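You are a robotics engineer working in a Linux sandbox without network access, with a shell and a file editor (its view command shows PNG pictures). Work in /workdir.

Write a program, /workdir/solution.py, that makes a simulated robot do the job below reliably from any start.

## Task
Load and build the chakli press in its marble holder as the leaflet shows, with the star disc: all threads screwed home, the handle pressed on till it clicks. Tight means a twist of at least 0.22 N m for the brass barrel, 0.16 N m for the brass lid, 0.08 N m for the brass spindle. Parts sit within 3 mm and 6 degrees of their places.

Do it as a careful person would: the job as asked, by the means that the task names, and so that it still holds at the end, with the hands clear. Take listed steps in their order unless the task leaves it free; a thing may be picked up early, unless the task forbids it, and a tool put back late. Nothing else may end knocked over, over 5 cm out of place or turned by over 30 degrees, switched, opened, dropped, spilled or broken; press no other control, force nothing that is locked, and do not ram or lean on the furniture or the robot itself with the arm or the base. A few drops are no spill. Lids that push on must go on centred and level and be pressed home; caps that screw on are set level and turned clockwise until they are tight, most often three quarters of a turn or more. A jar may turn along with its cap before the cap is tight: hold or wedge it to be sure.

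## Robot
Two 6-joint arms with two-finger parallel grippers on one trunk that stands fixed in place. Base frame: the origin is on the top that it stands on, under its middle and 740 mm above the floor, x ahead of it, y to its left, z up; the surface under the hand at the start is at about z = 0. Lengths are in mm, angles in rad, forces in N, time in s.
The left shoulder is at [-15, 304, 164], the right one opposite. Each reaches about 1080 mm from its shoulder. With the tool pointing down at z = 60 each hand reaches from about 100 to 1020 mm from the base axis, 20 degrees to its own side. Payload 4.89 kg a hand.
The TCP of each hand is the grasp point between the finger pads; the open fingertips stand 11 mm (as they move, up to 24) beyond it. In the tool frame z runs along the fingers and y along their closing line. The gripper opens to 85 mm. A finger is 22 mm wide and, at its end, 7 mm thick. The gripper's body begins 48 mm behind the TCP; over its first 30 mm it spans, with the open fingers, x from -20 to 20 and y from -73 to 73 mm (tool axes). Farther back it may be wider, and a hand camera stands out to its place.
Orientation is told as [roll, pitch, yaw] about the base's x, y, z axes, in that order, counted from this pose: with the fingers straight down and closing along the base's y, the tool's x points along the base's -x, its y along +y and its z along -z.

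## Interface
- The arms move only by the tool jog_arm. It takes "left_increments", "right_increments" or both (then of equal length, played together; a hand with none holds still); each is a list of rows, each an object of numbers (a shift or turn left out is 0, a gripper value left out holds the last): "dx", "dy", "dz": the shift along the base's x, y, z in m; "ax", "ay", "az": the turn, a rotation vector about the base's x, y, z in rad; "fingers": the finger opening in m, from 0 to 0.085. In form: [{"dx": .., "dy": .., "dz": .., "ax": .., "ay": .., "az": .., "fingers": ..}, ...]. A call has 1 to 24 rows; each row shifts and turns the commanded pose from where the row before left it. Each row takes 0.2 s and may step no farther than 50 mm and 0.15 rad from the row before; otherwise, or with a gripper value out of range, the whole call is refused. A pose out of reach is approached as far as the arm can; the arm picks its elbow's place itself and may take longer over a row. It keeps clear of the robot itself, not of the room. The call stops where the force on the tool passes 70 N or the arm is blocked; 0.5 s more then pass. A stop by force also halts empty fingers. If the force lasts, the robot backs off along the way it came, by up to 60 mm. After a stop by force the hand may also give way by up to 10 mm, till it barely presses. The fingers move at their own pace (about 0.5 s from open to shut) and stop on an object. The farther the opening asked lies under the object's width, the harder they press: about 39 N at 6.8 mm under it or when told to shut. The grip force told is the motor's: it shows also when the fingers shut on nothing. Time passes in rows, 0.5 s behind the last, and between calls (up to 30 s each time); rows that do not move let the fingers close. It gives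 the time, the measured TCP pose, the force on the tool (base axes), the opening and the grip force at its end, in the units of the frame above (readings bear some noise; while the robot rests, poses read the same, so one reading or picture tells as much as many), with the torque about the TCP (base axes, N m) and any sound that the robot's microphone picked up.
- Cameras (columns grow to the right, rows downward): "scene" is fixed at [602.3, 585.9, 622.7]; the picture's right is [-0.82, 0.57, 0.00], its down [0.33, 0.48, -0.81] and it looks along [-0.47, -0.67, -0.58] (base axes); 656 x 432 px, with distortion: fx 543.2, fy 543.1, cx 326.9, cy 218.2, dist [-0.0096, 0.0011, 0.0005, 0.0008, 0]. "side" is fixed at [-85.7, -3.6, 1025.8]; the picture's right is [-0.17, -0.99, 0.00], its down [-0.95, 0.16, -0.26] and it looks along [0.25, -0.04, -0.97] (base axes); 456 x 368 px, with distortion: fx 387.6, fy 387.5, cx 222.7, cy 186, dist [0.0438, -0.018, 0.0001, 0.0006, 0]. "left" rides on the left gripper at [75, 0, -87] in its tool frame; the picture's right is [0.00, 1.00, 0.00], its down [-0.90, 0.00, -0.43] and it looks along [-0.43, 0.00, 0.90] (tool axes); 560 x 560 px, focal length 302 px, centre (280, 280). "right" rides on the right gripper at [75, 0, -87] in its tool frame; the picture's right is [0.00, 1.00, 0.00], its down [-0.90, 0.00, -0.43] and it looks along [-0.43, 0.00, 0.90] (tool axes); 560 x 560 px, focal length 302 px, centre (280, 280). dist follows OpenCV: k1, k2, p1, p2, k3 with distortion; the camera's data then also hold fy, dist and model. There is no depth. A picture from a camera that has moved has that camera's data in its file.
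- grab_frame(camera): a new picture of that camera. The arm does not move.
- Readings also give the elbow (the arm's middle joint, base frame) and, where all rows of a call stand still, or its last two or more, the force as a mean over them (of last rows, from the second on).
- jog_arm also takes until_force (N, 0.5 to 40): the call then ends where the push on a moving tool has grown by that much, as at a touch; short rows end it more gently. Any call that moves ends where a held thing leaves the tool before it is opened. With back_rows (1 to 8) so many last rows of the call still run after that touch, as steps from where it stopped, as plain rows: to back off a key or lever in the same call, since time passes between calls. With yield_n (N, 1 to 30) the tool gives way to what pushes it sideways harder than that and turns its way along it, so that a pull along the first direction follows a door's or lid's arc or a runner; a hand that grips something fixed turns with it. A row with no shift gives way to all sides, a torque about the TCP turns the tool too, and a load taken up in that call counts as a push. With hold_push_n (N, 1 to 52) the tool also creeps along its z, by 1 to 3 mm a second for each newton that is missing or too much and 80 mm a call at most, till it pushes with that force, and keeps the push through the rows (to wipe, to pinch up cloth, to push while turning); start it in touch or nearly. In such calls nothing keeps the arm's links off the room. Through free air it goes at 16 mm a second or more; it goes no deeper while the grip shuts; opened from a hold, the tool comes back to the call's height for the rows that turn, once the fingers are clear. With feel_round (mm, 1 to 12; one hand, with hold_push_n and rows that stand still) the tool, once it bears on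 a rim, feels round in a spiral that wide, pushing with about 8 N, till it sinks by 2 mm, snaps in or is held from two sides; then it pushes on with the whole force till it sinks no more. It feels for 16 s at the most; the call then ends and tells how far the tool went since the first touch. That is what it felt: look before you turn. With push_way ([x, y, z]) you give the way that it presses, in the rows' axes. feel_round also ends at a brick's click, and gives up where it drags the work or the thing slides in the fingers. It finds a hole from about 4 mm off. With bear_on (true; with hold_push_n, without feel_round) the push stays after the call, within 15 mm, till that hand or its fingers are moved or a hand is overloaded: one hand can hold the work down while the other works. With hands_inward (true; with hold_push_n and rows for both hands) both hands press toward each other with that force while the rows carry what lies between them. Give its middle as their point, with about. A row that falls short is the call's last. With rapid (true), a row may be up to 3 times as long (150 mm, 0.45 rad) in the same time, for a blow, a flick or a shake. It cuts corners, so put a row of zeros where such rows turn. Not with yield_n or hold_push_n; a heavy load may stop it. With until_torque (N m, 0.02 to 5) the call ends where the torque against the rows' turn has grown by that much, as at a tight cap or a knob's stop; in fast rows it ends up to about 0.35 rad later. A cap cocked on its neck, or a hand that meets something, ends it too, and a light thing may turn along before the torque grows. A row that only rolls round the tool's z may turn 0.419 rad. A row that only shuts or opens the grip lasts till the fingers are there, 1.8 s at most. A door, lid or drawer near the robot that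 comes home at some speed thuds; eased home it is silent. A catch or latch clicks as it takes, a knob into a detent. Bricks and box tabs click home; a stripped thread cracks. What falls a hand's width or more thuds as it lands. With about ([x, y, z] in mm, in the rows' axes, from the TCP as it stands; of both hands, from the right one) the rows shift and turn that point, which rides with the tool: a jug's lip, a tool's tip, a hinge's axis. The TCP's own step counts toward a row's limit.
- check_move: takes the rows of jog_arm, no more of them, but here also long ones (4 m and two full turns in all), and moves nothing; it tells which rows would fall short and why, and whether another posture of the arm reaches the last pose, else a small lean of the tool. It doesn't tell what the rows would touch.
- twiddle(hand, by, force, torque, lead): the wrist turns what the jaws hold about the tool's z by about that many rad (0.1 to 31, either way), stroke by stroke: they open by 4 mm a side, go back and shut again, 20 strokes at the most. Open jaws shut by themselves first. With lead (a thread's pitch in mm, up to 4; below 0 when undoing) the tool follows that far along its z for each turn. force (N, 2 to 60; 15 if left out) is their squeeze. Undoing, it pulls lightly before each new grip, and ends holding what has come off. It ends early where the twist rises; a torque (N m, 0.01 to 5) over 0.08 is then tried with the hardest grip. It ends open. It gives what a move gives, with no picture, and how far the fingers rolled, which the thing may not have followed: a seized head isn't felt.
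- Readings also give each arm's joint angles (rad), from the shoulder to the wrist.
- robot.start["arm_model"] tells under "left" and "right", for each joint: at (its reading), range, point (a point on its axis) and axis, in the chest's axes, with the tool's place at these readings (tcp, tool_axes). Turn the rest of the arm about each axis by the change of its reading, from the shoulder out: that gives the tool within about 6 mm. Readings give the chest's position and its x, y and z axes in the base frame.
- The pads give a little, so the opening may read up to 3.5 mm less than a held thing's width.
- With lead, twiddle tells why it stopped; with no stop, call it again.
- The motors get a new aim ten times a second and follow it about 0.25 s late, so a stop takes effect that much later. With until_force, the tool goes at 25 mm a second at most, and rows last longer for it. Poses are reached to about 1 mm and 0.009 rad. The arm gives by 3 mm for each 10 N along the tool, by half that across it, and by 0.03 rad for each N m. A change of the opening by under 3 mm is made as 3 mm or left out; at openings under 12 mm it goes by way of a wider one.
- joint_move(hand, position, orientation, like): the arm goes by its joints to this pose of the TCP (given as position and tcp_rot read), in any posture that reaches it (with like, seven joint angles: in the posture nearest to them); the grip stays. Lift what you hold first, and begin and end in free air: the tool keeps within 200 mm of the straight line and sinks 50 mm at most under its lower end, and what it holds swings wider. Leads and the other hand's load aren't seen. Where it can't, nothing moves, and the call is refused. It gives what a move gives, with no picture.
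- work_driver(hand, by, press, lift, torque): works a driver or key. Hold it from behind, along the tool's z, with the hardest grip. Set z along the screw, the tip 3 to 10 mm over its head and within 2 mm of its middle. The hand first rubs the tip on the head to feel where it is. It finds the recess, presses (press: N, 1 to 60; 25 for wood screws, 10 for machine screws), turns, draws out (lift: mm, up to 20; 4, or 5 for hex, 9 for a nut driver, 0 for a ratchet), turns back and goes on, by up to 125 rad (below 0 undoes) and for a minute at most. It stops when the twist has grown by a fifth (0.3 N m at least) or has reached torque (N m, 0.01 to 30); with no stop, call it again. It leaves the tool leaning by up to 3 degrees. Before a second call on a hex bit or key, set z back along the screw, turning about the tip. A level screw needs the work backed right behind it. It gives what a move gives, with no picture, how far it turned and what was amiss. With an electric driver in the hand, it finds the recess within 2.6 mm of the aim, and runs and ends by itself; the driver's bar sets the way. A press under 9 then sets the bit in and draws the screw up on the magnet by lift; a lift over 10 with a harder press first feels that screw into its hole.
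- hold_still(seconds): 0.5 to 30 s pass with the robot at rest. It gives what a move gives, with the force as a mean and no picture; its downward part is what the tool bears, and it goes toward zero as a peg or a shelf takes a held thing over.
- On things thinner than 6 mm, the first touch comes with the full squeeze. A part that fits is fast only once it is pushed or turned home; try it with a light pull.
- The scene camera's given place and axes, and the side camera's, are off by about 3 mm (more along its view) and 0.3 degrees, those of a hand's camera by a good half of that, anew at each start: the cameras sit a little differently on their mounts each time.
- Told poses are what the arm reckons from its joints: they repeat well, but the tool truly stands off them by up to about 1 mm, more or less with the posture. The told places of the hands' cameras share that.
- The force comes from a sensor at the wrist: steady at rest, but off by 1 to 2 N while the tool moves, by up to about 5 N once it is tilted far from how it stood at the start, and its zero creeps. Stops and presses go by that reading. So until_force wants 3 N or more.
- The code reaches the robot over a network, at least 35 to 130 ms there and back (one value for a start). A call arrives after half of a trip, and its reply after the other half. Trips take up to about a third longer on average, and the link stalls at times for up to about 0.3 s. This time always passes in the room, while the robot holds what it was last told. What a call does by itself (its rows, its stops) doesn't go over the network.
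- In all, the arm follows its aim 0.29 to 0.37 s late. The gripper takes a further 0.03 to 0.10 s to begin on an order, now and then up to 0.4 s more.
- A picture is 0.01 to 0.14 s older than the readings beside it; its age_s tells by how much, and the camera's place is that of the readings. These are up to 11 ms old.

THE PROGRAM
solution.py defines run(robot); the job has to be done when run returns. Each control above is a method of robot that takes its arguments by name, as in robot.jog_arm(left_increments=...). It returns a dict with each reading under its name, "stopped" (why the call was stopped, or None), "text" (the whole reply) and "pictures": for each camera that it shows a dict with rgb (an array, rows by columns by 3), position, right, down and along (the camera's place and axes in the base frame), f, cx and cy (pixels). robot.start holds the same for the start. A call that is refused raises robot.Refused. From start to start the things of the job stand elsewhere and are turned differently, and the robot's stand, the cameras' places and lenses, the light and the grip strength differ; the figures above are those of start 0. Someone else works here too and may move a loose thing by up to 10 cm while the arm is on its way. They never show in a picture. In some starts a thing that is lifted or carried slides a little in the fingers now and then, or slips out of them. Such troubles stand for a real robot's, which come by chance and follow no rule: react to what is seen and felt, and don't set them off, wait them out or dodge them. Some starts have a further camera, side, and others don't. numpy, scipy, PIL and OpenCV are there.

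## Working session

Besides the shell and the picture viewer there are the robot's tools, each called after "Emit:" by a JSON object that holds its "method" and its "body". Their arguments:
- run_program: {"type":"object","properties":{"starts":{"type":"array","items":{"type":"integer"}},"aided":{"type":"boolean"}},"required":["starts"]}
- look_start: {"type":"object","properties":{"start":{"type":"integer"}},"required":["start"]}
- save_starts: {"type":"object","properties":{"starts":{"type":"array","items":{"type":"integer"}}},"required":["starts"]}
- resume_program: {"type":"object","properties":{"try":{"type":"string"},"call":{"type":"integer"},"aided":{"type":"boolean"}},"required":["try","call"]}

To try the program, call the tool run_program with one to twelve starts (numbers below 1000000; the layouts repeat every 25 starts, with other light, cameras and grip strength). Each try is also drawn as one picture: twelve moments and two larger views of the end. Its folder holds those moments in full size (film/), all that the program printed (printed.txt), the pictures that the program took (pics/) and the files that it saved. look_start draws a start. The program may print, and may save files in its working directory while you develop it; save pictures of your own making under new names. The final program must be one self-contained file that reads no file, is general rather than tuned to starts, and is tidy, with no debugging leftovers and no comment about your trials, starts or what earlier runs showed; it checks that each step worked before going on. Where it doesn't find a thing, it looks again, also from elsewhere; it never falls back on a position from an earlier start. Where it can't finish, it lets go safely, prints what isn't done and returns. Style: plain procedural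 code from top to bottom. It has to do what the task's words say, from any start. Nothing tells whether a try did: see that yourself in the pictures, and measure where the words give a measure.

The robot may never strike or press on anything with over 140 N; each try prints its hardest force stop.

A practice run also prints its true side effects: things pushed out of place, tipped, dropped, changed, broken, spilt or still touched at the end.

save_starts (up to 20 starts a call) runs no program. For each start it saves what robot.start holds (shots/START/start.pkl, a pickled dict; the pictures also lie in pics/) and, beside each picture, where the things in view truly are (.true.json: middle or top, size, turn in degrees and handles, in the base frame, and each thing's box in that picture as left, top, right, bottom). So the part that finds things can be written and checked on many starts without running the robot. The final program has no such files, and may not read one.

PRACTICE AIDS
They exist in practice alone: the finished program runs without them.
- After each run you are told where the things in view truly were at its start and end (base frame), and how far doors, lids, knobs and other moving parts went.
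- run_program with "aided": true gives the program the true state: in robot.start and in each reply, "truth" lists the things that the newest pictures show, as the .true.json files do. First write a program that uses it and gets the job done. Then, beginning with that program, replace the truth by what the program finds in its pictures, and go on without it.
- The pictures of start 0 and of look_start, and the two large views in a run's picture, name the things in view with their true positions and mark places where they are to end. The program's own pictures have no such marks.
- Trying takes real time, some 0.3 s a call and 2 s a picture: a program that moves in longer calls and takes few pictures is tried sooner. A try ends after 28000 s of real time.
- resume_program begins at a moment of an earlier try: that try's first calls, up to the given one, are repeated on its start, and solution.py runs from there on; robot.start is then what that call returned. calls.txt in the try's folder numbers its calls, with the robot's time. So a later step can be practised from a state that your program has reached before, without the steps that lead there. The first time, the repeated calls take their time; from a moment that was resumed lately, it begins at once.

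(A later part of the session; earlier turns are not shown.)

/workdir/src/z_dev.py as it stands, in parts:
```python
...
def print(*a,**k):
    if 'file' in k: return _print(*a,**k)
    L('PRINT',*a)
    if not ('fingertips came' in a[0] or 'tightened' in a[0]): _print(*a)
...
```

```bash
cd /workdir && ls runs/074_start163 runs/074_start163/pics | head -80; cat runs/074_start163/printed.txt; sed -n 95,140p runs/074_start163/calls.txt | cut -c1-220
```

```text
runs/074_start163:
calls.txt
film
film.png
pics
printed.txt
solution.py

runs/074_start163/pics:
000_left.json
000_left.png
000_right.json
000_right.png
000_scene.json
000_scene.png
000_side.json
000_side.png
012_right.json
012_right.png
016_right.json
016_right.png
018_right.json
018_right.png
022_right.json
022_right.png
025_right.json
025_right.png
031_right.json
031_right.png
034_right.json
034_right.png
037_right.json
037_right.png
041_right.json
041_right.png
045_right.json
045_right.png
049_right.json
049_right.png
052_right.json
052_right.png
071_right.json
071_right.png
075_right.json
075_right.png
077_right.json
077_right.png
082_right.json
082_right.png
089_right.json
089_right.png
093_right.json
093_right.png
096_right.json
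096_right.png
111_right.json
111_right.png
115_right.json
115_right.png
117_right.json
117_right.png
121_right.json
121_right.png
126_right.json
126_right.png
130_right.json
130_right.png
138_right.json
138_right.png
142_right.json
142_right.png
144_right.json
144_right.png
146_right.json
146_right.png
150_right.json
150_right.png
154_right.json
154_right.png
156_right.json
ring: fingertips came down to 31.7 mm, its top belongs at 32 mm
disc: fingertips came down to 18.6 mm, its top belongs at 19 mm
barrel: it has left the fingers, looking for it
Stopped at the barrel: it could not be found or gripped. Not done: barrel, dough, piston, lid, spindle, handle.
95 121.9 s jog_arm
96 122.0 s grab_frame
97 123.3 s jog_arm
98 123.3 s grab_frame
99 123.6 s check_move
100 124.5 s jog_arm
101 125.4 s jog_arm
102 125.4 s grab_frame
103 128.7 s jog_arm
104 129.6 s jog_arm
105 130.7 s jog_arm
106 130.8 s grab_frame
107 132.3 s jog_arm
108 132.3 s check_move
109 133.8 s jog_arm
110 133.8 s grab_frame
111 134.8 s jog_arm
112 135.7 s jog_arm
113 136.6 s jog_arm
114 137.7 s jog_arm
115 137.7 s check_move
116 140.0 s jog_arm
117 140.2 s grab_frame
118 141.0 s check_move
119 143.3 s jog_arm
120 143.4 s grab_frame
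121 144.7 s jog_arm
122 144.7 s grab_frame
123 146.0 s jog_arm
124 146.1 s grab_frame
125 147.8 s jog_arm
126 147.9 s check_move
127 150.2 s jog_arm
128 150.2 s grab_frame
129 150.9 s check_move
130 153.2 s jog_arm
131 153.2 s grab_frame
132 154.5 s jog_arm
133 154.6 s grab_frame
134 155.9 s jog_arm
135 155.9 s grab_frame
136 157.6 s jog_arm
137 157.7 s check_move
138 160.0 s jog_arm
139 160.0 s grab_frame
140 160.6 s check_move
```

```bash
cd /workdir && for s in 157 158 159 160 161 162 163 164 165 166 167 168; do cmp -s runs/074_start$s/solution.py solution.py && printf "$s:same "; done; echo; ls runs/074_start157/film; python3 - <<'E'
from PIL import Image
import glob
im=Image.open('runs/074_start157/film.png'); print(im.size)
for f in sorted(glob.glob('runs/074_start157/film/*'))[-3:]:
    print(f, Image.open(f).size)
E
for s in 157 158 159 160 161 162 163 164 165 166 167 168; do echo "$s: $(grep -E 'tightened' runs/074_start$s/printed.txt | awk '{printf $1 $4" "}') | $(grep -E 'handle: fingertips' runs/074_start$s/printed.txt | awk '{print $6}') | $(grep -E 'left the|not upright|moved|will not|levelling' runs/074_start$s/printed.txt | cut -c1-32 | tr '\n' ';')"; done
```

```text
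157:same 158:same 159:same 160:same 161:same 162:same 163:same 164:same 165:same 166:same 167:same 168:same 
00_0s.png
01_36s.png
02_72s.png
03_105s.png
04_148s.png
05_215s.png
06_273s.png
07_379s.png
08_523s.png
09_651s.png
10_759s.png
11_866s.png
(1280, 1000)
runs/074_start157/film/09_651s.png (640, 400)
runs/074_start157/film/10_759s.png (640, 400)
runs/074_start157/film/11_866s.png (640, 400)
157: barrel:0.43 lid:0.29 spindle:0.24  | 191.9 | ring: it has left the fingers, l;piston: it has left the fingers,;handle: it has left the fingers,;handle: it is not upright, putti;handle: it is not upright, putti;
158: barrel:0.38 lid:0.53 spindle:0.17  | 192.7 | 
159: barrel:0.40 lid:0.29 spindle:0.19  | 192.0 | 
160: barrel:0.39 lid:0.36 spindle:0.23  | 192.1 | 
161: barrel:0.38 lid:0.46 spindle:0.20  | 192.0 | 
162: barrel:0.39 lid:0.49 spindle:0.24  | 192.7 | 
163:  |  | barrel: it has left the fingers,;
164: barrel:0.36 lid:0.39 spindle:0.35  | 192.2 | 
165: barrel:0.41 lid:0.38 spindle:0.40  | 192.2 | handle: it has moved or was not ;
166: barrel:0.42 lid:0.34 spindle:0.18  | 192.3 | 
167: barrel:0.44 lid:0.42 spindle:0.19  | 192.6 | ring: it has left the fingers, l;
168: barrel:0.39 lid:0.34 spindle:0.40  | 192.0 | 
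```

```bash
cd /workdir && python3 - <<'E'
from PIL import Image, ImageDraw
import glob
W,H=480,300
m=Image.new('RGB',(W*4,H*3))
for k,s in enumerate(range(157,169)):
    f=sorted(glob.glob(f'runs/074_start{s}/film/*'))[-1]
    im=Image.open(f).convert('RGB').resize((W,H),Image.LANCZOS)
    ImageDraw.Draw(im).text((6,H-16),str(s),fill=(255,255,0))
    m.paste(im,((k%4)*W,(k//4)*H))
m.save('v/ends_074.png')
E
```

```text
(no output)
```

View /workdir/v/ends_074.png

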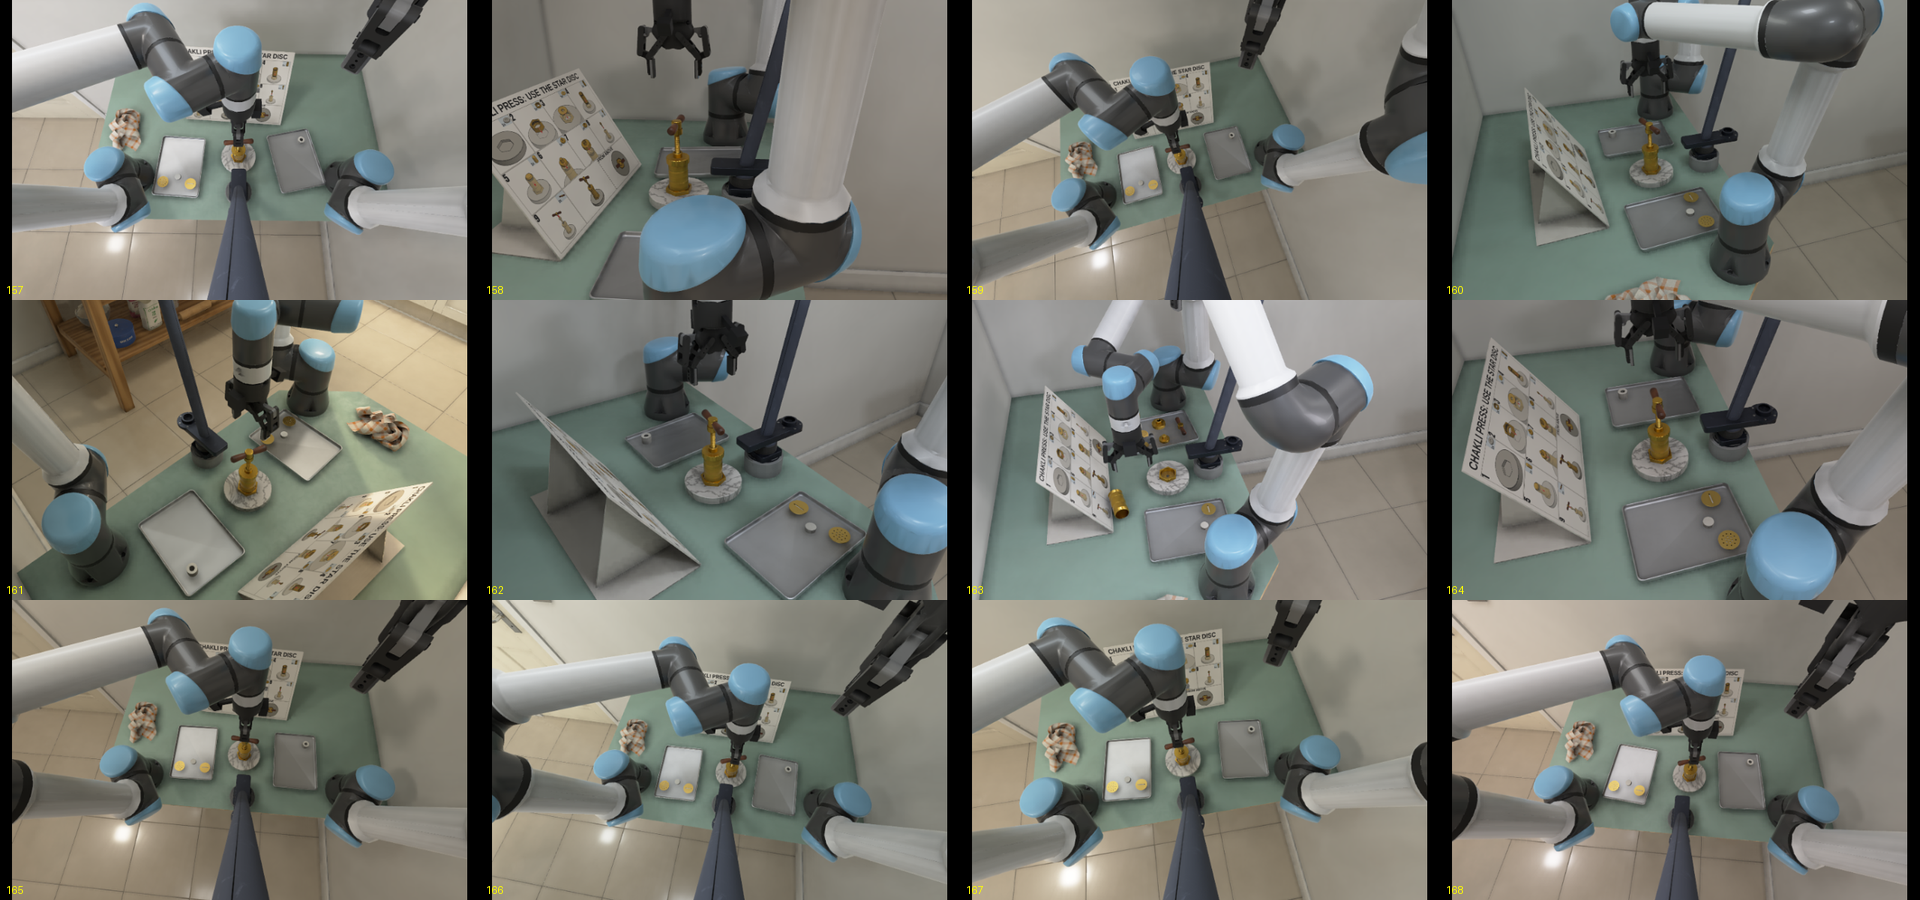

